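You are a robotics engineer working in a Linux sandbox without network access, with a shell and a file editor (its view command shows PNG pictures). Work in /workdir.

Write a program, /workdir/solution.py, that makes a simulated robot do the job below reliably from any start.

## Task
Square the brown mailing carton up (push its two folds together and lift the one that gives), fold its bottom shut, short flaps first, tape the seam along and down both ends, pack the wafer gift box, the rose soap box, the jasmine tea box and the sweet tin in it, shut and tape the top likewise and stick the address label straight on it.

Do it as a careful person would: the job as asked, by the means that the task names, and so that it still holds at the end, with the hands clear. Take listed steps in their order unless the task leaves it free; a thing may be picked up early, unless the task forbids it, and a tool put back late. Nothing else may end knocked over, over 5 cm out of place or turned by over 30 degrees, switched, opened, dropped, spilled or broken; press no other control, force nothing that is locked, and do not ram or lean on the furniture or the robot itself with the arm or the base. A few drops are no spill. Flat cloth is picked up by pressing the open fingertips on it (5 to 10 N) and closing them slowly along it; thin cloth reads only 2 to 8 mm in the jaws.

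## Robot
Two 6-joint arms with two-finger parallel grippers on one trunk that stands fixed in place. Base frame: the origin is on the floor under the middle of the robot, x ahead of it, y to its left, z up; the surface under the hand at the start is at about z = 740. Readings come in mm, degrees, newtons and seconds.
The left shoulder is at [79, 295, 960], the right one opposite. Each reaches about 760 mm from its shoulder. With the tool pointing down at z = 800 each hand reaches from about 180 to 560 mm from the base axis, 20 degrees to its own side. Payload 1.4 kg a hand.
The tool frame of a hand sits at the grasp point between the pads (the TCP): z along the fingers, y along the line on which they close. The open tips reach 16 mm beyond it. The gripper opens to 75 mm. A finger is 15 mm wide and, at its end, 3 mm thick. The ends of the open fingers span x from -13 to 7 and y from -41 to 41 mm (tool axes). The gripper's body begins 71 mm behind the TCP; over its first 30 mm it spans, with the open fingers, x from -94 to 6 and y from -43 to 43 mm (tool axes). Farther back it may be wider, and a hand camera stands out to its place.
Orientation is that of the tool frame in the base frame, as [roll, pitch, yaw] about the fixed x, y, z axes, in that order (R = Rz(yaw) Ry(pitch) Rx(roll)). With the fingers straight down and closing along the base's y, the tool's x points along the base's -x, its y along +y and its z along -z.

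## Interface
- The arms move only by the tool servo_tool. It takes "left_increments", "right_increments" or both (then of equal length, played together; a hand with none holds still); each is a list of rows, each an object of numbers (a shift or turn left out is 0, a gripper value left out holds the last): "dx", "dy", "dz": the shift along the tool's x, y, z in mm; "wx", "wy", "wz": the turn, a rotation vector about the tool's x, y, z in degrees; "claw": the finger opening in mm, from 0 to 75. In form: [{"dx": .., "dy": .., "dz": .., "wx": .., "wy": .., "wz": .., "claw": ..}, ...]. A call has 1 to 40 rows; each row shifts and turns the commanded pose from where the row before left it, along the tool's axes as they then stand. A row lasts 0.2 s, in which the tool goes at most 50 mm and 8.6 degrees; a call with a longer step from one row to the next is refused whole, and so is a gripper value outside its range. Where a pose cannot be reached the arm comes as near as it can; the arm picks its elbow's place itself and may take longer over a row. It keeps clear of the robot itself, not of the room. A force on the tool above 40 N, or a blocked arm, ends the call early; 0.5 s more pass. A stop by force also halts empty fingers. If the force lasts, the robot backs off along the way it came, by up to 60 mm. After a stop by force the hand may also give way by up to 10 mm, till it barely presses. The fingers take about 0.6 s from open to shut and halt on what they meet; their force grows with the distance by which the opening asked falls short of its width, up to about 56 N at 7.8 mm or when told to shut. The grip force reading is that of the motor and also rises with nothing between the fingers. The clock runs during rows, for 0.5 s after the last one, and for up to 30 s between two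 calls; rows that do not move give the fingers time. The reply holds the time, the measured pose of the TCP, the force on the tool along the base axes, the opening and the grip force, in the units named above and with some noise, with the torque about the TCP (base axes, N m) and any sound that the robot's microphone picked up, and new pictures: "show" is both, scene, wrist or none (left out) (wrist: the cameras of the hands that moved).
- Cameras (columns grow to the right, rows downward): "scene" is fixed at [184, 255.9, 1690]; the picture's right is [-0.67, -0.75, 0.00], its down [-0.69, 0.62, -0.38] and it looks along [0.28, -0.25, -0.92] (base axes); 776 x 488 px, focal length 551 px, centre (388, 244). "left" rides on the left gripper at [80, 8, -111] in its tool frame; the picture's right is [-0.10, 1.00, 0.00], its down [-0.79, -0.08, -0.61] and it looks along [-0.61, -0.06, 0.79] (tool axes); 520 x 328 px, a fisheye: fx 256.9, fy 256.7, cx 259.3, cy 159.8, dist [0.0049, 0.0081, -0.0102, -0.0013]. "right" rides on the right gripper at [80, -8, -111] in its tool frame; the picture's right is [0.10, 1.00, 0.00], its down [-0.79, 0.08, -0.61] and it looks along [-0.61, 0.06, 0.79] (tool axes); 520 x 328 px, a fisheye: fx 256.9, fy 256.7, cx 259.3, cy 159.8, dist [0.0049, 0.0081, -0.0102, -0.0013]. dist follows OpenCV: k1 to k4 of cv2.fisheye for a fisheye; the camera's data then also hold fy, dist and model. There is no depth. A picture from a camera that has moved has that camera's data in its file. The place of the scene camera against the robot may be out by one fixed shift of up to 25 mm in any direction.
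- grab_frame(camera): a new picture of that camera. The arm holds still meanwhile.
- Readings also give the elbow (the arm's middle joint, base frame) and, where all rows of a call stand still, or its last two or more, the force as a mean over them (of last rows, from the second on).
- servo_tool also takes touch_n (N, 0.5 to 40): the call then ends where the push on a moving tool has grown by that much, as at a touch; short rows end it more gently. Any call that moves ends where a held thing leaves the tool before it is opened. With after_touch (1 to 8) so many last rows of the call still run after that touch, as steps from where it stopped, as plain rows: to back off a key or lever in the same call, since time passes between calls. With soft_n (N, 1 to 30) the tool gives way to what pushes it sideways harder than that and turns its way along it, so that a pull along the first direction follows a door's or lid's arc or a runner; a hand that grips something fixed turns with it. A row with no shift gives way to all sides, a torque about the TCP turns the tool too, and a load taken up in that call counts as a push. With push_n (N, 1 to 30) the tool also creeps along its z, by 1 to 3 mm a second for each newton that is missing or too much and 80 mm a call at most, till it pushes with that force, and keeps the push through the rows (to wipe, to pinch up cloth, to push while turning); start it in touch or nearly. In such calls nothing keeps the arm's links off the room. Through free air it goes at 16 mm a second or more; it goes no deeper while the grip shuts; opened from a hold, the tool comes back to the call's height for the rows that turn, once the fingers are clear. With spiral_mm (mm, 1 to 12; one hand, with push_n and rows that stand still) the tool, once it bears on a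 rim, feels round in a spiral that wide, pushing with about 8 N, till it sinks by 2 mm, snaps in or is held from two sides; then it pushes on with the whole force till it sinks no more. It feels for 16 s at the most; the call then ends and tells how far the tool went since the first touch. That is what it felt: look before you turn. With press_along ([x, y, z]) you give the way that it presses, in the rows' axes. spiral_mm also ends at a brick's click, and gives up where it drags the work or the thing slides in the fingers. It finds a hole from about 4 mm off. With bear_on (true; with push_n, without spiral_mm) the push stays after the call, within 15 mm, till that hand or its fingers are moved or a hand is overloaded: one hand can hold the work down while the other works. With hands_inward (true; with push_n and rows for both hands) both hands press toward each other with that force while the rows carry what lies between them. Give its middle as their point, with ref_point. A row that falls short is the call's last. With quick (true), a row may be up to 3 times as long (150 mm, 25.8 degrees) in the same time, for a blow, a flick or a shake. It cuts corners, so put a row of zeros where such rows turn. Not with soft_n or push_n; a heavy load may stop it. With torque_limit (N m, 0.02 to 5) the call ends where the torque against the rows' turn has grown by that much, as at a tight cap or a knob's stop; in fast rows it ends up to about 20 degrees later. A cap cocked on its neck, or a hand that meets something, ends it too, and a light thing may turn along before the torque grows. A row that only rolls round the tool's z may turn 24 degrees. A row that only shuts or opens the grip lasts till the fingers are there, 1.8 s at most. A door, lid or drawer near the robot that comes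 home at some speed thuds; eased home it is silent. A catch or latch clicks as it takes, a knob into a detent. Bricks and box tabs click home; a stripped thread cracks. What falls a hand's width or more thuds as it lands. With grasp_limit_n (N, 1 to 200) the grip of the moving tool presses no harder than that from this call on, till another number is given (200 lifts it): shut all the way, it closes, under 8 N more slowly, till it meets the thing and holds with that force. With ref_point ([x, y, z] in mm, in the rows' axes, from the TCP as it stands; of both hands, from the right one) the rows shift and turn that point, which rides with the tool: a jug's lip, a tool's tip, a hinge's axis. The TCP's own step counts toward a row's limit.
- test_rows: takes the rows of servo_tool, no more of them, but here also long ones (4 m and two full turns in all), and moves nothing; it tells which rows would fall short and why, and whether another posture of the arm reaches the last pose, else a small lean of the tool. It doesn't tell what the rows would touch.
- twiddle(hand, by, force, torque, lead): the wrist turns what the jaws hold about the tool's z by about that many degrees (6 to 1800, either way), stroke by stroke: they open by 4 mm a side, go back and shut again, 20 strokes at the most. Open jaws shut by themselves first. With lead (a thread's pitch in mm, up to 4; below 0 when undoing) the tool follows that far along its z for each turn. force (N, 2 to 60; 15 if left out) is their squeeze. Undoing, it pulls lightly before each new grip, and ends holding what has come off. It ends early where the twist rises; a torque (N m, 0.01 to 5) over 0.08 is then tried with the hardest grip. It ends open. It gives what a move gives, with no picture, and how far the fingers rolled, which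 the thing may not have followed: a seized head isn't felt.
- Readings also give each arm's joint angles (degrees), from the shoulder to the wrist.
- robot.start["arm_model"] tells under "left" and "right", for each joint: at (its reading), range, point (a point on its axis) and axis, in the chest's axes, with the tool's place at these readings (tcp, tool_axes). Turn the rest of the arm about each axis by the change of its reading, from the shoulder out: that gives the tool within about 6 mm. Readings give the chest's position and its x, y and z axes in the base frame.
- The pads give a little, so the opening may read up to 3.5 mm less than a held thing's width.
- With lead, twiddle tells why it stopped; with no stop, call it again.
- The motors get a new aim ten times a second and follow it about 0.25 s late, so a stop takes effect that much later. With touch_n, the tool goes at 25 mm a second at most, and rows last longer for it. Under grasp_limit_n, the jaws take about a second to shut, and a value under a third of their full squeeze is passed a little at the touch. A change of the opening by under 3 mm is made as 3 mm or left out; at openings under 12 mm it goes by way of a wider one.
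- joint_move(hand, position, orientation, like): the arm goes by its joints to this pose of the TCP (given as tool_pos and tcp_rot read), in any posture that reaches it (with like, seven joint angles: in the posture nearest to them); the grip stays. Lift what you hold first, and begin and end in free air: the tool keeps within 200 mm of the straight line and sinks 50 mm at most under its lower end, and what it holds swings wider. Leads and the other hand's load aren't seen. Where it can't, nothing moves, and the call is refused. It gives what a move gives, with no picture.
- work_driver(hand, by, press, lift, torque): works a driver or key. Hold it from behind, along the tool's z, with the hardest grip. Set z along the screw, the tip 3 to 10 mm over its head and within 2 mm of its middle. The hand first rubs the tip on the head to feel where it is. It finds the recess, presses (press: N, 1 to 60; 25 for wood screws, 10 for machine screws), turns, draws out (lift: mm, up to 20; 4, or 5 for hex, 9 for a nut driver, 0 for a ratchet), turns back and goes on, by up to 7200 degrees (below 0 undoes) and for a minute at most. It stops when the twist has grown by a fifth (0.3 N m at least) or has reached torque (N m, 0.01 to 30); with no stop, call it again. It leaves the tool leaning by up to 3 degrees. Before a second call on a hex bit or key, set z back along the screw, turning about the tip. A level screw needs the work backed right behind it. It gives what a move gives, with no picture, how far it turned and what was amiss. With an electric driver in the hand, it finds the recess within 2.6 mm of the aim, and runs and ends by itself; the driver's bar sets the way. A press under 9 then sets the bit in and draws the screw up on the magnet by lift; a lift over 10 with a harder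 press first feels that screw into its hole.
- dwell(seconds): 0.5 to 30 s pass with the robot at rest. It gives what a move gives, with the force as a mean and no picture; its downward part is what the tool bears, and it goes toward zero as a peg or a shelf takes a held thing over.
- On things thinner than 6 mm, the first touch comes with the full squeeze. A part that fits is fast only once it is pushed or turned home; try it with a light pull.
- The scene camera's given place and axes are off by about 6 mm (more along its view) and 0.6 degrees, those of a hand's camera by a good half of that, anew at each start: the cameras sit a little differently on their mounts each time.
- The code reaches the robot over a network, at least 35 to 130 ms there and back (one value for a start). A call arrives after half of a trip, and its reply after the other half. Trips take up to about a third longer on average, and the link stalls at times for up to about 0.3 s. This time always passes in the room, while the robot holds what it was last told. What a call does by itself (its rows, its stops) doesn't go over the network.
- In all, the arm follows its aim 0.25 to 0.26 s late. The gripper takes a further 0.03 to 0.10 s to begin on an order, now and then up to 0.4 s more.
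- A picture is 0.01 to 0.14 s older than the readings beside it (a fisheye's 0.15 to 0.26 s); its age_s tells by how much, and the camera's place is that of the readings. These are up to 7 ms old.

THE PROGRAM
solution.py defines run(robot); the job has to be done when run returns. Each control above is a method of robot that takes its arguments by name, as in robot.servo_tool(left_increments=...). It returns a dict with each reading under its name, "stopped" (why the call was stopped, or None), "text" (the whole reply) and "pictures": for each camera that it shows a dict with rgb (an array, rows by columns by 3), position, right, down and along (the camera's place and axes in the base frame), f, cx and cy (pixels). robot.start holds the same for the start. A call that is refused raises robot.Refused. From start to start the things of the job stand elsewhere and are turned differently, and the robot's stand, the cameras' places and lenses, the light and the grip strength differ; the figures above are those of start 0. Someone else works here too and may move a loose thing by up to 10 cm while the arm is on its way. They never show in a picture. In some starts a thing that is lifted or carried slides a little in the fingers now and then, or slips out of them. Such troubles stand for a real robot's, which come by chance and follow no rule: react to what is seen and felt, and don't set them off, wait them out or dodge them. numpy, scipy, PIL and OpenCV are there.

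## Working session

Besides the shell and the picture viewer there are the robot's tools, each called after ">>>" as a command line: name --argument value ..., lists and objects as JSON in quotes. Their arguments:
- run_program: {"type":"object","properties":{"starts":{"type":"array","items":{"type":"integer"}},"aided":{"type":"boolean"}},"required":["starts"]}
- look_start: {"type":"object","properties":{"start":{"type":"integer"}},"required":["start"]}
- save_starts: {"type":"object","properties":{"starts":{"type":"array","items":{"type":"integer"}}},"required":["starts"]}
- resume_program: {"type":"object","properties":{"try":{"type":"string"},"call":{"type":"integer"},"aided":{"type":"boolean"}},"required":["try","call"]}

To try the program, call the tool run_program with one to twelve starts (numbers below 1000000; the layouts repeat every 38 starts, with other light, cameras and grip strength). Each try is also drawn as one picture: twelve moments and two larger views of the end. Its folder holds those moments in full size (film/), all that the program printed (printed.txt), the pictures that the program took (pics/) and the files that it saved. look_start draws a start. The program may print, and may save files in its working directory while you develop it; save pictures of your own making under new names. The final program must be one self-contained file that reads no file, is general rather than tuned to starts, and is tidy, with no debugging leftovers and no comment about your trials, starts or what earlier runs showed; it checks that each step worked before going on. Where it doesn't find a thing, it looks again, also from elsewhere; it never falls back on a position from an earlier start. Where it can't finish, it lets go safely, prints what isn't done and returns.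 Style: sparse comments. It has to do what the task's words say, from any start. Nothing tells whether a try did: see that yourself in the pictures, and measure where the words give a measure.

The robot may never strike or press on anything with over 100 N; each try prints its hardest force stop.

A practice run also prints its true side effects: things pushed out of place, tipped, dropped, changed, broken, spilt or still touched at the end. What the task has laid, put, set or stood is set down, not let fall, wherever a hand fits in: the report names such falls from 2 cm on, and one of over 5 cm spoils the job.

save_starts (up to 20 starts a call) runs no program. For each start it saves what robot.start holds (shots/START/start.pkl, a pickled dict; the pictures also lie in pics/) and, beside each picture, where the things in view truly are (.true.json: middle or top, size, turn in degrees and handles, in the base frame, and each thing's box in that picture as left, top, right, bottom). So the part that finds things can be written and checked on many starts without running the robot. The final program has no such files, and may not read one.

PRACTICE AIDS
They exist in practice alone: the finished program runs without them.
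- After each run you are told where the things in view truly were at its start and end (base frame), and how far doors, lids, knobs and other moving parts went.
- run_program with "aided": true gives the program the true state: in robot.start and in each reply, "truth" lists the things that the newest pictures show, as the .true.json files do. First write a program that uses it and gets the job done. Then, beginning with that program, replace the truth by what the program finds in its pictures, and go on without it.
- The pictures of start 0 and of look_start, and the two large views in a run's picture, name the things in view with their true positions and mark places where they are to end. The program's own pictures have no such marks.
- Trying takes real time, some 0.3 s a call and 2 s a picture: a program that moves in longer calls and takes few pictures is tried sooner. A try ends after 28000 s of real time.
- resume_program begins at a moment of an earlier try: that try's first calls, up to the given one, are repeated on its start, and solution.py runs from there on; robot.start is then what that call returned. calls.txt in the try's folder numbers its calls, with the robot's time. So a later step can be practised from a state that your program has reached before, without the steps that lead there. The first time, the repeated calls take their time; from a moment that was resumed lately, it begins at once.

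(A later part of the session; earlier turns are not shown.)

>>> run_program --starts '[41,57,38,39,40,42,43,44,46,47]'

```text
start 41: the program ran to its end; ended at 1141 s after 657 calls; force stops 0; side effects: none; picture: runs/077_start41/film.png
truly, at the start (base frame, mm): brown mailing carton middle [300.0, -162.0, 742.0], turned -137.0 degrees; wafer gift box middle [483.0, 93.0, 757.0], turned -33.0 degrees; brown mailing carton inside top [270.0, -129.0, 818.0], turned -137.0 degrees; rose soap box middle [651.0, -125.0, 755.0], turned -125.0 degrees; jasmine tea box middle [475.0, -54.0, 759.0], turned 59.0 degrees; sweet tin middle [542.0, -131.0, 757.0], turned 173.0 degrees; address label middle [289.0, 137.0, 815.0], turned -119.0 degrees; label feeder middle [312.0, 125.0, 777.0], turned -119.0 degrees; brown mailing carton left top flap middle [380.0, -204.0, 748.0], turned to 0.0 degrees (shut 90.0, open 0.0); brown mailing carton front top flap middle [360.0, -227.0, 742.0], turned to 0.0 degrees (shut 90.0, open 0.0); brown mailing carton left wall middle [322.0, -141.0, 748.0], turned to 2.0 degrees (shut 90.0, open 0.0); brown mailing carton back top flap middle [250.0, -329.0, 751.0], turned to 0.0 degrees (shut 90.0, open 0.0); brown mailing carton back wall middle [190.0, -263.0, 751.0], turned to 178.0 degrees (shut 90.0, open 0.0); brown mailing carton left bottom flap middle [265.0, -79.0, 748.0], turned to 0.0 degrees (shut 90.0, open 0.0); brown mailing carton front bottom flap middle [240.0, -96.0, 742.0], turned to 0.0 degrees (shut 90.0, open 0.0); brown mailing carton back bottom flap middle [129.0, -198.0, 751.0], turned to 0.0 degrees (shut 90.0, open 0.0)
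truly, at the end (base frame, mm): brown mailing carton middle [311.0, -158.0, 792.0], turned 118.0 degrees; address label middle [354.0, -134.0, 845.0], turned -153.0 degrees; brown mailing carton left top flap middle [410.0, -182.0, 839.0], turned to 89.9 degrees (shut 90.0, open 0.0); carton leaflet middle [569.0, -411.0, 873.0], turned -116.0 degrees; brown mailing carton left wall middle [429.0, -215.0, 792.0], turned to 89.0 degrees (shut 90.0, open 0.0); red tape gun middle [62.0, -522.0, 769.0], turned -21.0 degrees; brown mailing carton front top flap middle [345.0, -140.0, 843.0], turned to 90.2 degrees (shut 90.0, open 0.0); label feeder middle [312.0, 125.0, 777.0], turned -119.0 degrees; brown mailing carton back top flap middle [412.0, -101.0, 843.0], turned to 90.2 degrees (shut 90.0, open 0.0); brown mailing carton right top flap middle [347.0, -60.0, 839.0], turned to 89.9 degrees (shut 90.0, open 0.0); brown mailing carton back wall middle [446.0, -84.0, 792.0], turned to 91.0 degrees (shut 90.0, open 0.0); brown mailing carton right wall middle [329.0, -26.0, 792.0], turned to 89.0 degrees (shut 90.0, open 0.0)
truly, parts that move: brown mailing carton left top flap turns from 90 (shut) to 0 (open) degrees: 0 at the start, -0.3 to 134.3 on the way, 89.9 at the end; brown mailing carton front top flap turns from 90 (shut) to 0 (open) degrees: 0 at the start, -0.3 to 90.3 on the way, 90.2 at the end; brown mailing carton left wall turns from 90 (shut) to 0 (open) degrees: 2 at the start, 2 to 135 on the way, 89 at the end; brown mailing carton back top flap turns from 90 (shut) to 0 (open) degrees: 0 at the start, -19.7 to 90.3 on the way, 90.2 at the end; brown mailing carton back wall turns from 90 (shut) to 0 (open) degrees: 178 at the start, 45 to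 178 on the way, 91 at the end; brown mailing carton left bottom flap turns from 90 (shut) to 0 (open) degrees: 0 at the start, -0.3 to 144.4 on the way, 89.9 at the end; brown mailing carton front bottom flap turns from 90 (shut) to 0 (open) degrees: 0 at the start, -0.9 to 90.3 on the way, 90 at the end; brown mailing carton back bottom flap turns from 90 (shut) to 0 (open) degrees: 0 at the start, -18.1 to 90.3 on the way, 90.2 at the end

start 57: the program ran to its end; ended at 1241 s after 696 calls; force stops 0; side effects: none; picture: runs/077_start57/film.png
truly, at the start (base frame, mm): brown mailing carton middle [372.0, -20.0, 742.0], turned -78.0 degrees; wafer gift box middle [557.0, 242.0, 757.0], turned -109.0 degrees; brown mailing carton inside top [328.0, -29.0, 818.0], turned -78.0 degrees; rose soap box middle [641.0, -75.0, 755.0], turned 91.0 degrees; jasmine tea box middle [625.0, 68.0, 759.0], turned -172.0 degrees; sweet tin middle [599.0, -232.0, 757.0], turned 71.0 degrees; address label middle [388.0, 233.0, 815.0], turned -82.0 degrees; brown mailing carton back bottom flap middle [317.0, -185.0, 751.0], turned to 0.0 degrees (shut 90.0, open 0.0); brown mailing carton back wall middle [404.0, -166.0, 751.0], turned to 178.0 degrees (shut 90.0, open 0.0); brown mailing carton front bottom flap middle [285.0, -38.0, 742.0], turned to 0.0 degrees (shut 90.0, open 0.0); brown mailing carton left bottom flap middle [283.0, -8.0, 748.0], turned to 0.0 degrees (shut 90.0, open 0.0); brown mailing carton left wall middle [366.0, 10.0, 748.0], turned to 2.0 degrees (shut 90.0, open 0.0); brown mailing carton back top flap middle [490.0, -147.0, 751.0], turned to 0.0 degrees (shut 90.0, open 0.0); brown mailing carton front top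 flap middle [459.0, -1.0, 742.0], turned to 0.0 degrees (shut 90.0, open 0.0); brown mailing carton left top flap middle [449.0, 28.0, 748.0], turned to 0.0 degrees (shut 90.0, open 0.0); label feeder middle [414.0, 236.0, 777.0], turned -82.0 degrees
truly, at the end (base frame, mm): brown mailing carton middle [341.0, -92.0, 792.0], turned 115.0 degrees; address label middle [390.0, -71.0, 845.0], turned -153.0 degrees; label feeder middle [414.0, 236.0, 777.0], turned -82.0 degrees; red tape gun middle [512.0, -465.0, 769.0], turned 13.0 degrees; brown mailing carton left top flap middle [439.0, -121.0, 839.0], turned to 90.0 degrees (shut 90.0, open 0.0); brown mailing carton left wall middle [456.0, -155.0, 792.0], turned to 88.9 degrees (shut 90.0, open 0.0); brown mailing carton front top flap middle [376.0, -76.0, 843.0], turned to 90.3 degrees (shut 90.0, open 0.0); brown mailing carton right wall middle [364.0, 38.0, 792.0], turned to 88.9 degrees (shut 90.0, open 0.0); brown mailing carton back top flap middle [444.0, -41.0, 843.0], turned to 90.2 degrees (shut 90.0, open 0.0); brown mailing carton right top flap middle [381.0, 4.0, 839.0], turned to 90.0 degrees (shut 90.0, open 0.0)
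truly, parts that move: brown mailing carton back bottom flap turns from 90 (shut) to 0 (open) degrees: 0 at the start, -20.1 to 90.3 on the way, 90 at the end; brown mailing carton back wall turns from 90 (shut) to 0 (open) degrees: 178 at the start, 45 to 178 on the way, 91.1 at the end; brown mailing carton front bottom flap turns from 90 (shut) to 0 (open) degrees: 0 at the start, -0.7 to 90.3 on the way, 90 at the end; brown mailing carton left bottom flap turns from 90 (shut) to 0 (open) degrees: 0 at the start, -0.1 to 144.8 on the way, 89.8 at the end; brown mailing carton left wall turns from 90 (shut) to 0 (open) degrees: 2 at the start, 2 to 135 on the way, 88.9 at the end; brown mailing carton back top flap turns from 90 (shut) to 0 (open) degrees: 0 at the start, -18.8 to 90.3 on the way, 90.2 at the end; brown mailing carton front top flap turns from 90 (shut) to 0 (open) degrees: 0 at the start, -0.2 to 90.3 on the way, 90.3 at the end; brown mailing carton left top flap turns from 90 (shut) to 0 (open) degrees: 0 at the start, 0 to 134.2 on the way, 90 at the end
While shutting and taping its bottom: the gun slipped out of the fingers.
While shutting and taping its bottom: the gun slipped out of the fingers.
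While shutting and taping its bottom: the gun slipped out of the fingers.

start 38: the program ran to its end; ended at 1246 s after 707 calls; force stops 0; side effects: none; picture: runs/077_start38/film.png
truly, at the start (base frame, mm): wafer gift box middle [612.0, 263.0, 757.0], turned 159.0 degrees; brown mailing carton inside top [342.0, 15.0, 818.0], turned -107.0 degrees; rose soap box middle [601.0, -78.0, 755.0], turned -165.0 degrees; jasmine tea box middle [581.0, 135.0, 759.0], turned 31.0 degrees; sweet tin middle [616.0, 22.0, 757.0], turned 54.0 degrees; address label middle [376.0, 350.0, 815.0], turned -86.0 degrees; brown mailing carton back wall middle [340.0, -141.0, 751.0], turned to 178.0 degrees (shut 90.0, open 0.0); brown mailing carton back bottom flap middle [255.0, -115.0, 751.0], turned to 0.0 degrees (shut 90.0, open 0.0); brown mailing carton back top flap middle [425.0, -167.0, 751.0], turned to 0.0 degrees (shut 90.0, open 0.0); brown mailing carton front bottom flap middle [300.0, 28.0, 742.0], turned to 0.0 degrees (shut 90.0, open 0.0); brown mailing carton left wall middle [394.0, 31.0, 748.0], turned to 2.0 degrees (shut 90.0, open 0.0); brown mailing carton left bottom flap middle [312.0, 56.0, 748.0], turned to 0.0 degrees (shut 90.0, open 0.0); brown mailing carton front top flap middle [470.0, -24.0, 742.0], turned to 0.0 degrees (shut 90.0, open 0.0); brown mailing carton left top flap middle [475.0, 6.0, 748.0], turned to 0.0 degrees (shut 90.0, open 0.0); label feeder middle [402.0, 352.0, 777.0], turned -86.0 degrees; red tape gun middle [500.0, -383.0, 769.0], turned 11.0 degrees
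truly, at the end (base frame, mm): brown mailing carton middle [339.0, -86.0, 792.0], turned 115.0 degrees; address label middle [391.0, -60.0, 845.0], turned -153.0 degrees; label feeder middle [402.0, 352.0, 777.0], turned -86.0 degrees; red tape gun middle [511.0, -391.0, 769.0], turned 12.0 degrees; brown mailing carton left top flap middle [437.0, -115.0, 839.0], turned to 90.0 degrees (shut 90.0, open 0.0); brown mailing carton left wall middle [454.0, -149.0, 792.0], turned to 88.9 degrees (shut 90.0, open 0.0); brown mailing carton front top flap middle [374.0, -70.0, 843.0], turned to 90.3 degrees (shut 90.0, open 0.0); brown mailing carton right wall middle [363.0, 45.0, 792.0], turned to 88.9 degrees (shut 90.0, open 0.0); brown mailing carton back top flap middle [443.0, -35.0, 843.0], turned to 90.2 degrees (shut 90.0, open 0.0); brown mailing carton right top flap middle [380.0, 10.0, 839.0], turned to 90.0 degrees (shut 90.0, open 0.0)
truly, parts that move: brown mailing carton back wall turns from 90 (shut) to 0 (open) degrees: 178 at the start, 45 to 178 on the way, 91.1 at the end; brown mailing carton back bottom flap turns from 90 (shut) to 0 (open) degrees: 0 at the start, -19.1 to 90.3 on the way, 90 at the end; brown mailing carton back top flap turns from 90 (shut) to 0 (open) degrees: 0 at the start, -18.6 to 90.3 on the way, 90.2 at the end; brown mailing carton front bottom flap turns from 90 (shut) to 0 (open) degrees: 0 at the start, -0.4 to 90.3 on the way, 90 at the end; brown mailing carton left wall turns from 90 (shut) to 0 (open) degrees: 2 at the start, 2 to 109.2 on the way, 88.9 at the end; brown mailing carton left bottom flap turns from 90 (shut) to 0 (open) degrees: 0 at the start, -0.4 to 144.1 on the way, 89.7 at the end; brown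 mailing carton front top flap turns from 90 (shut) to 0 (open) degrees: 0 at the start, 0 to 90.3 on the way, 90.3 at the end; brown mailing carton left top flap turns from 90 (shut) to 0 (open) degrees: 0 at the start, -0.2 to 134.3 on the way, 90 at the end
While shutting and taping its bottom: the gun slipped out of the fingers.
While packing the sweet tin: the sweet tin slipped out of the fingers.

start 39: the program ran to its end; ended at 1322 s after 962 calls; force stops 0; side effects: none; picture: runs/077_start39/film.png
truly, at the start (base frame, mm): wafer gift box middle [701.0, 30.0, 757.0], turned 104.0 degrees; brown mailing carton inside top [339.0, -12.0, 818.0], turned -111.0 degrees; rose soap box middle [572.0, -183.0, 755.0], turned 32.0 degrees; jasmine tea box middle [589.0, -70.0, 759.0], turned -159.0 degrees; sweet tin middle [511.0, -354.0, 757.0], turned 105.0 degrees; address label middle [353.0, 199.0, 815.0], turned -104.0 degrees; label feeder middle [378.0, 193.0, 777.0], turned -104.0 degrees; brown mailing carton back wall middle [327.0, -168.0, 751.0], turned to 178.0 degrees (shut 90.0, open 0.0); brown mailing carton back top flap middle [409.0, -200.0, 751.0], turned to 0.0 degrees (shut 90.0, open 0.0); brown mailing carton left bottom flap middle [313.0, 30.0, 748.0], turned to 0.0 degrees (shut 90.0, open 0.0); brown mailing carton back bottom flap middle [244.0, -136.0, 751.0], turned to 0.0 degrees (shut 90.0, open 0.0); brown mailing carton front bottom flap middle [298.0, 4.0, 742.0], turned to 0.0 degrees (shut 90.0, open 0.0); brown mailing carton left wall middle [392.0, 0.0, 748.0], turned to 2.0 degrees (shut 90.0, open 0.0); brown mailing carton front top flap middle [464.0, -61.0, 742.0], turned to 0.0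 degrees (shut 90.0, open 0.0); brown mailing carton left top flap middle [471.0, -31.0, 748.0], turned to 0.0 degrees (shut 90.0, open 0.0); red tape gun middle [367.0, -545.0, 769.0], turned -6.0 degrees
truly, at the end (base frame, mm): wafer gift box middle [741.0, 19.0, 765.0], turned 67.0 degrees; brown mailing carton inside top [339.0, -12.0, 818.0], turned -111.0 degrees; rose soap box middle [572.0, -183.0, 755.0], turned 32.0 degrees; jasmine tea box middle [589.0, -70.0, 759.0], turned -159.0 degrees; sweet tin middle [511.0, -354.0, 757.0], turned 105.0 degrees; address label middle [353.0, 199.0, 815.0], turned -104.0 degrees; red tape gun middle [367.0, -545.0, 769.0], turned -6.0 degrees; label feeder middle [378.0, 193.0, 777.0], turned -104.0 degrees; brown mailing carton right top flap middle [395.0, -227.0, 744.0], turned to -0.0 degrees (shut 90.0, open 0.0); brown mailing carton right wall middle [316.0, -196.0, 744.0], turned to 2.0 degrees (shut 90.0, open 0.0); brown mailing carton back top flap middle [409.0, -200.0, 751.0], turned to 0.0 degrees (shut 90.0, open 0.0); brown mailing carton back wall middle [327.0, -168.0, 751.0], turned to 178.0 degrees (shut 90.0, open 0.0); brown mailing carton right bottom flap middle [236.0, -165.0, 744.0], turned to -0.0 degrees (shut 90.0, open 0.0); brown mailing carton back bottom flap middle [244.0, -136.0, 751.0], turned to 0.0 degrees (shut 90.0, open 0.0)
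truly, parts that move: brown mailing carton back wall turns from 90 (shut) to 0 (open) degrees: 178 at the start, 178 to 178 on the way, 178 at the end; brown mailing carton back top flap turns from 90 (shut) to 0 (open) degrees: 0 at the start, 0 to 0 on the way, 0 at the end; brown mailing carton left bottom flap turns from 90 (shut) to 0 (open) degrees: 0 at the start, 0 to 0 on the way, 0 at the end; brown mailing carton back bottom flap turns from 90 (shut) to 0 (open) degrees: 0 at the start, 0 to 0 on the way, 0 at the end; brown mailing carton front bottom flap turns from 90 (shut) to 0 (open) degrees: 0 at the start, 0 to 0 on the way, 0 at the end; brown mailing carton left wall turns from 90 (shut) to 0 (open) degrees: 2 at the start, 2 to 2 on the way, 2 at the end; brown mailing carton front top flap turns from 90 (shut) to 0 (open) degrees: 0 at the start, 0 to 0 on the way, 0 at the end; brown mailing carton left top flap turns from 90 (shut) to 0 (open) degrees: 0 at the start, 0 to 0 on the way, 0 at the end
While finding the things: the right hand cannot reach its place.
While finding the things: the jasmine tea box is not to be seen.
While finding the things: the jasmine tea box is not to be seen.
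While finding the things: the jasmine tea box is not to be seen.
While finding the things: the jasmine tea box is not to be seen.
While finding the things: the jasmine tea box is not to be seen.
While finding the things: the jasmine tea box is not to be seen.
While finding the things: the jasmine tea box is not to be seen.
While making room: the wafer gift box cannot be brought to its place.
While making room: the wafer gift box cannot be brought to its place.
While making room: the wafer gift box is not to be seen.
While making room: the wafer gift box is not to be seen.
While making room: the wafer gift box is not to be seen.
While making room: the wafer gift box is not to be seen.
While making room: the wafer gift box is not to be seen.
While making room: the wafer gift box is not to be seen.
While making room: the wafer gift box is not to be seen.
While making room: the wafer gift box is not to be seen.
While making room: the wafer gift box is not to be seen.
While making room: the wafer gift box is not to be seen.
While making room: the wafer gift box is not to be seen.
While making room: the wafer gift box is not to be seen.
Not done: making room, squaring the carton up, standing it on end, shutting and taping its bottom, turning it over, standing it on its bottom, packing the wafer gift box, packing the rose soap box, turning it round, packing the jasmine tea box, packing the sweet tin, shutting and taping its top, sticking the label on, putting the tape gun back, taking the hands away.

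start 40: the program ran to its end; ended at 1175 s after 680 calls; force stops 0; side effects: none; picture: runs/077_start40/film.png
truly, at the start (base frame, mm): brown mailing carton middle [361.0, 17.0, 742.0], turned -87.0 degrees; wafer gift box middle [474.0, 209.0, 757.0], turned -13.0 degrees; brown mailing carton inside top [317.0, 14.0, 818.0], turned -87.0 degrees; rose soap box middle [538.0, -20.0, 755.0], turned -85.0 degrees; jasmine tea box middle [597.0, 94.0, 759.0], turned 45.0 degrees; sweet tin middle [561.0, -122.0, 757.0], turned -114.0 degrees; address label middle [279.0, 268.0, 815.0], turned -87.0 degrees; label feeder middle [305.0, 269.0, 777.0], turned -87.0 degrees; brown mailing carton back bottom flap middle [280.0, -137.0, 751.0], turned to 0.0 degrees (shut 90.0, open 0.0); brown mailing carton front bottom flap middle [272.0, 12.0, 742.0], turned to 0.0 degrees (shut 90.0, open 0.0); brown mailing carton left bottom flap middle [275.0, 43.0, 748.0], turned to 0.0 degrees (shut 90.0, open 0.0); brown mailing carton back wall middle [368.0, -133.0, 751.0], turned to 178.0 degrees (shut 90.0, open 0.0); brown mailing carton left wall middle [360.0, 47.0, 748.0], turned to 2.0 degrees (shut 90.0, open 0.0); brown mailing carton back top flap middle [457.0, -129.0, 751.0], turned to 0.0 degrees (shut 90.0, open 0.0); brown mailing carton front top flap middle [450.0, 21.0, 742.0], turned to 0.0 degrees (shut 90.0, open 0.0); brown mailing carton left top flap middle [444.0, 51.0, 748.0], turned to 0.0 degrees (shut 90.0, open 0.0)
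truly, at the end (base frame, mm): brown mailing carton middle [340.0, -85.0, 792.0], turned 117.0 degrees; address label middle [385.0, -58.0, 845.0], turned -153.0 degrees; red tape gun middle [404.0, -384.0, 769.0], turned 10.0 degrees; label feeder middle [305.0, 270.0, 777.0], turned -87.0 degrees; brown mailing carton left top flap middle [439.0, -110.0, 839.0], turned to 89.9 degrees (shut 90.0, open 0.0); brown mailing carton left wall middle [457.0, -144.0, 792.0], turned to 88.9 degrees (shut 90.0, open 0.0); brown mailing carton front top flap middle [374.0, -68.0, 843.0], turned to 90.3 degrees (shut 90.0, open 0.0); yellow t-shirt middle [509.0, 700.0, 762.0], its own corners (two of the hem, then the upper outer ends) [[461.0, 674.0, 743.0], [513.0, 706.0, 742.0], [545.0, 639.0, 741.0], [460.0, 812.0, 741.0]], the middle of its top edge [553.0, 737.0, 742.0], 22% lying open; brown mailing carton right wall middle [360.0, 47.0, 792.0], turned to 88.9 degrees (shut 90.0, open 0.0); brown mailing carton back top flap middle [442.0, -30.0, 843.0], turned to 90.2 degrees (shut 90.0, open 0.0); brown mailing carton right top flap middle [378.0, 13.0, 839.0], turned to 89.9 degrees (shut 90.0, open 0.0)
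truly, parts that move: brown mailing carton back bottom flap turns from 90 (shut) to 0 (open) degrees: 0 at the start, -20 to 90.3 on the way, 90 at the end; brown mailing carton front bottom flap turns from 90 (shut) to 0 (open) degrees: 0 at the start, 0 to 90.3 on the way, 90 at the end; brown mailing carton left bottom flap turns from 90 (shut) to 0 (open) degrees: 0 at the start, -0.4 to 144.2 on the way, 89.7 at the end; brown mailing carton back wall turns from 90 (shut) to 0 (open) degrees: 178 at the start, 45 to 178 on the way, 91.1 at the end; brown mailing carton left wall turns from 90 (shut) to 0 (open) degrees: 2 at the start, 2 to 135 on the way, 88.9 at the end; brown mailing carton back top flap turns from 90 (shut) to 0 (open) degrees: 0 at the start, -19.2 to 90.3 on the way, 90.2 at the end; brown mailing carton front top flap turns from 90 (shut) to 0 (open) degrees: 0 at the start, -0.3 to 90.3 on the way, 90.3 at the end; brown mailing carton left top flap turns from 90 (shut) to 0 (open) degrees: 0 at the start, -0.8 to 134.3 on the way, 89.9 at the end

start 42: the program ran to its end; ended at 1103 s after 594 calls; force stops 0; side effects: none; picture: runs/077_start42/film.png
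truly, at the start (base frame, mm): wafer gift box middle [493.0, 330.0, 757.0], turned -74.0 degrees; brown mailing carton inside top [406.0, 90.0, 818.0], turned -99.0 degrees; rose soap box middle [676.0, 389.0, 755.0], turned -162.0 degrees; jasmine tea box middle [601.0, 262.0, 759.0], turned -59.0 degrees; sweet tin middle [631.0, -37.0, 757.0], turned 40.0 degrees; address label middle [336.0, 319.0, 815.0], turned -71.0 degrees; label feeder middle [361.0, 327.0, 777.0], turned -71.0 degrees; brown mailing carton back bottom flap middle [339.0, -51.0, 751.0], turned to 0.0 degrees (shut 90.0, open 0.0); brown mailing carton left bottom flap middle [371.0, 126.0, 748.0], turned to 0.0 degrees (shut 90.0, open 0.0); brown mailing carton back wall middle [427.0, -65.0, 751.0], turned to 178.0 degrees (shut 90.0, open 0.0); brown mailing carton front bottom flap middle [362.0, 97.0, 742.0], turned to 0.0 degrees (shut 90.0, open 0.0); brown mailing carton left wall middle [455.0, 113.0, 748.0], turned to 2.0 degrees (shut 90.0, open 0.0); brown mailing carton back top flap middle [514.0, -79.0, 751.0], turned to 0.0 degrees (shut 90.0, open 0.0); brown mailing carton left top flap middle [538.0, 99.0, 748.0], turned to 0.0 degrees (shut 90.0, open 0.0); brown mailing carton front top flap middle [538.0, 69.0, 742.0], turned to 0.0 degrees (shut 90.0, open 0.0)
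truly, at the end (base frame, mm): brown mailing carton middle [339.0, -85.0, 792.0], turned 116.0 degrees; address label middle [390.0, -62.0, 845.0], turned -151.0 degrees; label feeder middle [361.0, 327.0, 777.0], turned -71.0 degrees; brown mailing carton left top flap middle [438.0, -111.0, 839.0], turned to 90.0 degrees (shut 90.0, open 0.0); brown mailing carton left wall middle [455.0, -145.0, 792.0], turned to 89.0 degrees (shut 90.0, open 0.0); brown mailing carton front top flap middle [374.0, -68.0, 843.0], turned to 90.3 degrees (shut 90.0, open 0.0); red tape gun middle [583.0, -281.0, 769.0], turned 32.0 degrees; brown mailing carton right wall middle [360.0, 46.0, 792.0], turned to 89.0 degrees (shut 90.0, open 0.0); brown mailing carton back top flap middle [442.0, -31.0, 843.0], turned to 90.2 degrees (shut 90.0, open 0.0); brown mailing carton right top flap middle [377.0, 12.0, 839.0], turned to 90.0 degrees (shut 90.0, open 0.0)
truly, parts that move: brown mailing carton back bottom flap turns from 90 (shut) to 0 (open) degrees: 0 at the start, -18.8 to 90.3 on the way, 90 at the end; brown mailing carton left bottom flap turns from 90 (shut) to 0 (open) degrees: 0 at the start, -0.7 to 144.2 on the way, 89.7 at the end; brown mailing carton back wall turns from 90 (shut) to 0 (open) degrees: 178 at the start, 45 to 178 on the way, 91 at the end; brown mailing carton front bottom flap turns from 90 (shut) to 0 (open) degrees: 0 at the start, 0 to 90.3 on the way, 90 at the end; brown mailing carton left wall turns from 90 (shut) to 0 (open) degrees: 2 at the start, 2 to 135 on the way, 89 at the end; brown mailing carton back top flap turns from 90 (shut) to 0 (open) degrees: 0 at the start, -18.7 to 90.3 on the way, 90.2 at the end; brown mailing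 carton left top flap turns from 90 (shut) to 0 (open) degrees: 0 at the start, -0.6 to 134.3 on the way, 90 at the end; brown mailing carton front top flap turns from 90 (shut) to 0 (open) degrees: 0 at the start, 0 to 90.3 on the way, 90.3 at the end

start 43: the program ran to its end; ended at 1291 s after 751 calls; force stops 0; side effects: none; picture: runs/077_start43/film.png
truly, at the start (base frame, mm): wafer gift box middle [289.0, 255.0, 757.0], turned -162.0 degrees; brown mailing carton inside top [391.0, 121.0, 818.0], turned -81.0 degrees; rose soap box middle [657.0, -80.0, 755.0], turned 24.0 degrees; jasmine tea box middle [636.0, 124.0, 759.0], turned -113.0 degrees; sweet tin middle [696.0, 37.0, 757.0], turned -152.0 degrees; address label middle [326.0, 369.0, 815.0], turned -81.0 degrees; brown mailing carton back bottom flap middle [371.0, -34.0, 751.0], turned to 0.0 degrees (shut 90.0, open 0.0); label feeder middle [351.0, 373.0, 777.0], turned -81.0 degrees; brown mailing carton back wall middle [459.0, -20.0, 751.0], turned to 178.0 degrees (shut 90.0, open 0.0); brown mailing carton front bottom flap middle [347.0, 114.0, 742.0], turned to 0.0 degrees (shut 90.0, open 0.0); brown mailing carton left bottom flap middle [346.0, 145.0, 748.0], turned to 0.0 degrees (shut 90.0, open 0.0); brown mailing carton left wall middle [430.0, 158.0, 748.0], turned to 2.0 degrees (shut 90.0, open 0.0); brown mailing carton back top flap middle [546.0, -6.0, 751.0], turned to 0.0 degrees (shut 90.0, open 0.0); brown mailing carton left top flap middle [514.0, 171.0, 748.0], turned to 0.0 degrees (shut 90.0, open 0.0); brown mailing carton front top flap middle [523.0, 142.0, 742.0], turned to 0.0 degrees (shut 90.0, open 0.0); red tape gun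 middle [514.0, -275.0, 769.0], turned 19.0 degrees
truly, at the end (base frame, mm): brown mailing carton middle [341.0, -89.0, 792.0], turned 117.0 degrees; address label middle [396.0, -60.0, 845.0], turned -151.0 degrees; label feeder middle [351.0, 373.0, 777.0], turned -81.0 degrees; red tape gun middle [517.0, -286.0, 769.0], turned 19.0 degrees; brown mailing carton left top flap middle [440.0, -114.0, 839.0], turned to 90.0 degrees (shut 90.0, open 0.0); brown mailing carton left wall middle [458.0, -148.0, 792.0], turned to 88.9 degrees (shut 90.0, open 0.0); brown mailing carton front top flap middle [375.0, -71.0, 843.0], turned to 90.3 degrees (shut 90.0, open 0.0); brown mailing carton right wall middle [361.0, 43.0, 792.0], turned to 88.9 degrees (shut 90.0, open 0.0); brown mailing carton back top flap middle [443.0, -34.0, 843.0], turned to 90.2 degrees (shut 90.0, open 0.0); brown mailing carton right top flap middle [379.0, 9.0, 839.0], turned to 90.0 degrees (shut 90.0, open 0.0)
truly, parts that move: brown mailing carton back bottom flap turns from 90 (shut) to 0 (open) degrees: 0 at the start, -19.1 to 90.3 on the way, 90 at the end; brown mailing carton back wall turns from 90 (shut) to 0 (open) degrees: 178 at the start, 45 to 178 on the way, 91.1 at the end; brown mailing carton front bottom flap turns from 90 (shut) to 0 (open) degrees: 0 at the start, 0 to 90.3 on the way, 90 at the end; brown mailing carton left bottom flap turns from 90 (shut) to 0 (open) degrees: 0 at the start, -0.2 to 144.4 on the way, 89.7 at the end; brown mailing carton left wall turns from 90 (shut) to 0 (open) degrees: 2 at the start, 2 to 135 on the way, 88.9 at the end; brown mailing carton back top flap turns from 90 (shut) to 0 (open) degrees: 0 at the start,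 -19.1 to 90.3 on the way, 90.2 at the end; brown mailing carton left top flap turns from 90 (shut) to 0 (open) degrees: 0 at the start, -0.8 to 134.3 on the way, 90 at the end; brown mailing carton front top flap turns from 90 (shut) to 0 (open) degrees: 0 at the start, 0 to 90.3 on the way, 90.3 at the end
While packing the jasmine tea box: the jasmine tea box slipped out of the fingers.
While shutting and taping its top: a pose was out of reach.

start 44: the program ran to its end; ended at 1366 s after 772 calls; force stops 0; side effects: none; picture: runs/077_start44/film.png
truly, at the start (base frame, mm): brown mailing carton middle [457.0, 31.0, 742.0], turned -99.0 degrees; wafer gift box middle [629.0, 241.0, 757.0], turned 99.0 degrees; brown mailing carton inside top [413.0, 38.0, 818.0], turned -99.0 degrees; rose soap box middle [648.0, -42.0, 755.0], turned 106.0 degrees; jasmine tea box middle [652.0, 75.0, 759.0], turned -7.0 degrees; sweet tin middle [621.0, -165.0, 757.0], turned -126.0 degrees; address label middle [407.0, 268.0, 815.0], turned -96.0 degrees; brown mailing carton back bottom flap middle [345.0, -103.0, 751.0], turned to 0.0 degrees (shut 90.0, open 0.0); brown mailing carton back wall middle [433.0, -117.0, 751.0], turned to 178.0 degrees (shut 90.0, open 0.0); brown mailing carton front bottom flap middle [369.0, 45.0, 742.0], turned to 0.0 degrees (shut 90.0, open 0.0); brown mailing carton back top flap middle [521.0, -131.0, 751.0], turned to 0.0 degrees (shut 90.0, open 0.0); brown mailing carton left bottom flap middle [378.0, 74.0, 748.0], turned to 0.0 degrees (shut 90.0, open 0.0); brown mailing carton left wall middle [461.0, 61.0, 748.0], turned to 2.0 degrees (shut 90.0, open 0.0); brown mailing carton front top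 flap middle [544.0, 17.0, 742.0], turned to 0.0 degrees (shut 90.0, open 0.0); brown mailing carton left top flap middle [545.0, 47.0, 748.0], turned to 0.0 degrees (shut 90.0, open 0.0); red tape gun middle [514.0, -357.0, 769.0], turned 20.0 degrees
truly, at the end (base frame, mm): brown mailing carton middle [342.0, -90.0, 792.0], turned 116.0 degrees; address label middle [391.0, -65.0, 845.0], turned -149.0 degrees; label feeder middle [433.0, 266.0, 777.0], turned -96.0 degrees; red tape gun middle [513.0, -359.0, 769.0], turned 20.0 degrees; brown mailing carton left top flap middle [440.0, -116.0, 839.0], turned to 90.0 degrees (shut 90.0, open 0.0); brown mailing carton left wall middle [458.0, -150.0, 792.0], turned to 88.9 degrees (shut 90.0, open 0.0); brown mailing carton front top flap middle [376.0, -73.0, 843.0], turned to 90.3 degrees (shut 90.0, open 0.0); brown mailing carton right wall middle [363.0, 41.0, 792.0], turned to 88.9 degrees (shut 90.0, open 0.0); brown mailing carton back top flap middle [444.0, -36.0, 843.0], turned to 90.2 degrees (shut 90.0, open 0.0); brown mailing carton right top flap middle [380.0, 7.0, 839.0], turned to 90.0 degrees (shut 90.0, open 0.0)
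truly, parts that move: brown mailing carton back bottom flap turns from 90 (shut) to 0 (open) degrees: 0 at the start, -18.1 to 90.3 on the way, 90 at the end; brown mailing carton back wall turns from 90 (shut) to 0 (open) degrees: 178 at the start, 45 to 178 on the way, 91.1 at the end; brown mailing carton front bottom flap turns from 90 (shut) to 0 (open) degrees: 0 at the start, -1.1 to 90.3 on the way, 90 at the end; brown mailing carton back top flap turns from 90 (shut) to 0 (open) degrees: 0 at the start, -16.1 to 90.3 on the way, 90.2 at the end; brown mailing carton left bottom flap turns from 90 (shut) to 0 (open) degrees: 0 at the start, -0.4 to 144.5 on the way, 89.7 at the end; brown mailing carton left wall turns from 90 (shut) to 0 (open) degrees: 2 at the start, 2 to 135 on the way, 88.9 at the end; brown mailing carton front top flap turns from 90 (shut) to 0 (open) degrees: 0 at the start, 0 to 90.3 on the way, 90.3 at the end; brown mailing carton left top flap turns from 90 (shut) to 0 (open) degrees: 0 at the start, -0.9 to 134.3 on the way, 90 at the end
While packing the jasmine tea box: the jasmine tea box slipped out of the fingers.
While shutting and taping its top: the gun slipped out of the fingers.

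start 46: the program ran to its end; ended at 1340 s after 689 calls; force stops 2, the hardest at 61 N; side effects: none; picture: runs/077_start46/film.png
truly, at the start (base frame, mm): wafer gift box middle [562.0, 222.0, 757.0], turned 35.0 degrees; brown mailing carton inside top [303.0, 75.0, 818.0], turned -102.0 degrees; rose soap box middle [528.0, -236.0, 755.0], turned -178.0 degrees; jasmine tea box middle [536.0, -5.0, 759.0], turned -138.0 degrees; sweet tin middle [594.0, -145.0, 757.0], turned 17.0 degrees; address label middle [372.0, 271.0, 815.0], turned -82.0 degrees; brown mailing carton back wall middle [315.0, -81.0, 751.0], turned to 178.0 degrees (shut 90.0, open 0.0); brown mailing carton back top flap middle [401.0, -100.0, 751.0], turned to 0.0 degrees (shut 90.0, open 0.0); brown mailing carton back bottom flap middle [228.0, -62.0, 751.0], turned to 0.0 degrees (shut 90.0, open 0.0); brown mailing carton left bottom flap middle [270.0, 113.0, 748.0], turned to 0.0 degrees (shut 90.0, open 0.0); brown mailing carton left wall middle [353.0, 95.0, 748.0], turned to 2.0 degrees (shut 90.0, open 0.0); brown mailing carton front bottom flap middle [259.0, 84.0, 742.0], turned to 0.0 degrees (shut 90.0, open 0.0); brown mailing carton front top flap middle [433.0, 47.0, 742.0], turned to 0.0 degrees (shut 90.0, open 0.0); label feeder middle [398.0, 274.0, 777.0], turned -82.0 degrees; brown mailing carton left top flap middle [436.0, 77.0, 748.0], turned to 0.0 degrees (shut 90.0, open 0.0); red tape gun middle [347.0, -396.0, 769.0], turned -12.0 degrees
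truly, at the end (base frame, mm): brown mailing carton middle [467.0, 29.0, 792.0], turned -75.0 degrees; wafer gift box middle [370.0, -50.0, 764.0], turned -69.0 degrees; brown mailing carton inside top [392.0, 9.0, 748.0], turned -75.0 degrees; rose soap box middle [351.0, 59.0, 762.0], turned -81.0 degrees; jasmine tea box middle [418.0, 71.0, 766.0], turned -76.0 degrees; sweet tin middle [438.0, -32.0, 765.0], turned -119.0 degrees; address label middle [372.0, 271.0, 815.0], turned -82.0 degrees; red tape gun middle [326.0, -351.0, 769.0], turned -58.0 degrees; label feeder middle [398.0, 274.0, 777.0], turned -82.0 degrees; brown mailing carton left top flap middle [355.0, 146.0, 834.0], turned to -98.4 degrees (shut 90.0, open 0.0); brown mailing carton right top flap middle [421.0, -100.0, 877.0], turned to -5.4 degrees (shut 90.0, open 0.0); brown mailing carton left wall middle [365.0, 110.0, 792.0], turned to 88.3 degrees (shut 90.0, open 0.0); brown mailing carton right wall middle [420.0, -96.0, 792.0], turned to 88.3 degrees (shut 90.0, open 0.0); brown mailing carton back top flap middle [316.0, -15.0, 881.0], turned to -4.5 degrees (shut 90.0, open 0.0); brown mailing carton left bottom flap middle [376.0, 74.0, 745.0], turned to 89.7 degrees (shut 90.0, open 0.0); brown mailing carton front top flap middle [466.0, 28.0, 881.0], turned to 1.1 degrees (shut 90.0, open 0.0)
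truly, parts that move: brown mailing carton back wall turns from 90 (shut) to 0 (open) degrees: 178 at the start, 45 to 178 on the way, 91.7 at the end; brown mailing carton back top flap turns from 90 (shut) to 0 (open) degrees: 0 at the start, -17.8 to 1.7 on the way, -4.5 at the end; brown mailing carton back bottom flap turns from 90 (shut) to 0 (open) degrees: 0 at the start, -19.5 to 90.3 on the way, 90 at the end; brown mailing carton left bottom flap turns from 90 (shut) to 0 (open) degrees: 0 at the start, 0 to 144.2 on the way, 89.7 at the end; brown mailing carton left wall turns from 90 (shut) to 0 (open) degrees: 2 at the start, 2 to 135 on the way, 88.3 at the end; brown mailing carton front bottom flap turns from 90 (shut) to 0 (open) degrees: 0 at the start, 0 to 90.3 on the way, 90 at the end; brown mailing carton front top flap turns from 90 (shut) to 0 (open) degrees: 0 at the start, -1.4 to 6 on the way, 1.1 at the end; brown mailing carton left top flap turns from 90 (shut) to 0 (open) degrees: 0 at the start, -170 to 2.2 on the way, -98.4 at the end
While packing the rose soap box: the rose soap box does not go in.
While shutting and taping its top: stopped in row 25 (right hand): the force on the tool passed its limit at 40 N (the readings are from after the stop); the commanded pose is now the measured one.
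Not done: shutting and taping its top, sticking the label on, putting the tape gun back, taking the hands away.

start 47: the program ran to its end; ended at 1128 s after 597 calls; force stops 0; side effects: none; picture: runs/077_start47/film.png
truly, at the start (base frame, mm): wafer gift box middle [592.0, 66.0, 757.0], turned 60.0 degrees; brown mailing carton inside top [350.0, -167.0, 818.0], turned -104.0 degrees; rose soap box middle [573.0, -224.0, 755.0], turned 109.0 degrees; jasmine tea box middle [608.0, -101.0, 759.0], turned -169.0 degrees; sweet tin middle [551.0, -351.0, 757.0], turned 140.0 degrees; address label middle [421.0, 175.0, 815.0], turned -76.0 degrees; brown mailing carton back bottom flap middle [271.0, -302.0, 751.0], turned to 0.0 degrees (shut 90.0, open 0.0); brown mailing carton back wall middle [357.0, -323.0, 751.0], turned to 178.0 degrees (shut 90.0, open 0.0); brown mailing carton front bottom flap middle [307.0, -156.0, 742.0], turned to 0.0 degrees (shut 90.0, open 0.0); brown mailing carton left bottom flap middle [318.0, -128.0, 748.0], turned to 0.0 degrees (shut 90.0, open 0.0); label feeder middle [447.0, 182.0, 777.0], turned -76.0 degrees; brown mailing carton left wall middle [400.0, -148.0, 748.0], turned to 2.0 degrees (shut 90.0, open 0.0); brown mailing carton back top flap middle [443.0, -344.0, 751.0], turned to 0.0 degrees (shut 90.0, open 0.0); brown mailing carton front top flap middle [479.0, -199.0, 742.0], turned to 0.0 degrees (shut 90.0, open 0.0); brown mailing carton left top flap middle [483.0, -169.0, 748.0], turned to 0.0 degrees (shut 90.0, open 0.0); red tape gun middle [367.0, -520.0, 769.0], turned -2.0 degrees
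truly, at the end (base frame, mm): brown mailing carton middle [344.0, -100.0, 792.0], turned 117.0 degrees; address label middle [389.0, -74.0, 845.0], turned -154.0 degrees; red tape gun middle [376.0, -529.0, 769.0], turned -4.0 degrees; label feeder middle [447.0, 182.0, 777.0], turned -75.0 degrees; brown mailing carton left top flap middle [442.0, -126.0, 839.0], turned to 90.0 degrees (shut 90.0, open 0.0); brown mailing carton left wall middle [460.0, -160.0, 792.0], turned to 88.8 degrees (shut 90.0, open 0.0); brown mailing carton front top flap middle [378.0, -83.0, 843.0], turned to 90.3 degrees (shut 90.0, open 0.0); brown mailing carton right wall middle [364.0, 31.0, 792.0], turned to 88.8 degrees (shut 90.0, open 0.0); brown mailing carton back top flap middle [446.0, -46.0, 843.0], turned to 90.2 degrees (shut 90.0, open 0.0); brown mailing carton right top flap middle [382.0, -3.0, 839.0], turned to 90.0 degrees (shut 90.0, open 0.0)
truly, parts that move: brown mailing carton back bottom flap turns from 90 (shut) to 0 (open) degrees: 0 at the start, -18.8 to 90.3 on the way, 90 at the end; brown mailing carton back wall turns from 90 (shut) to 0 (open) degrees: 178 at the start, 45 to 178 on the way, 91.2 at the end; brown mailing carton front bottom flap turns from 90 (shut) to 0 (open) degrees: 0 at the start, 0 to 90.3 on the way, 90 at the end; brown mailing carton left bottom flap turns from 90 (shut) to 0 (open) degrees: 0 at the start, -0.5 to 144.5 on the way, 89.7 at the end; brown mailing carton left wall turns from 90 (shut) to 0 (open) degrees: 2 at the start, 2 to 135 on the way, 88.8 at the end; brown mailing carton back top flap turns from 90 (shut) to 0 (open) degrees: 0 at the start, -18 to 90.3 on the way, 90.2 at the end; brown mailing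 carton front top flap turns from 90 (shut) to 0 (open) degrees: 0 at the start, -0.3 to 90.3 on the way, 90.3 at the end; brown mailing carton left top flap turns from 90 (shut) to 0 (open) degrees: 0 at the start, -0.4 to 134.4 on the way, 90 at the end
```

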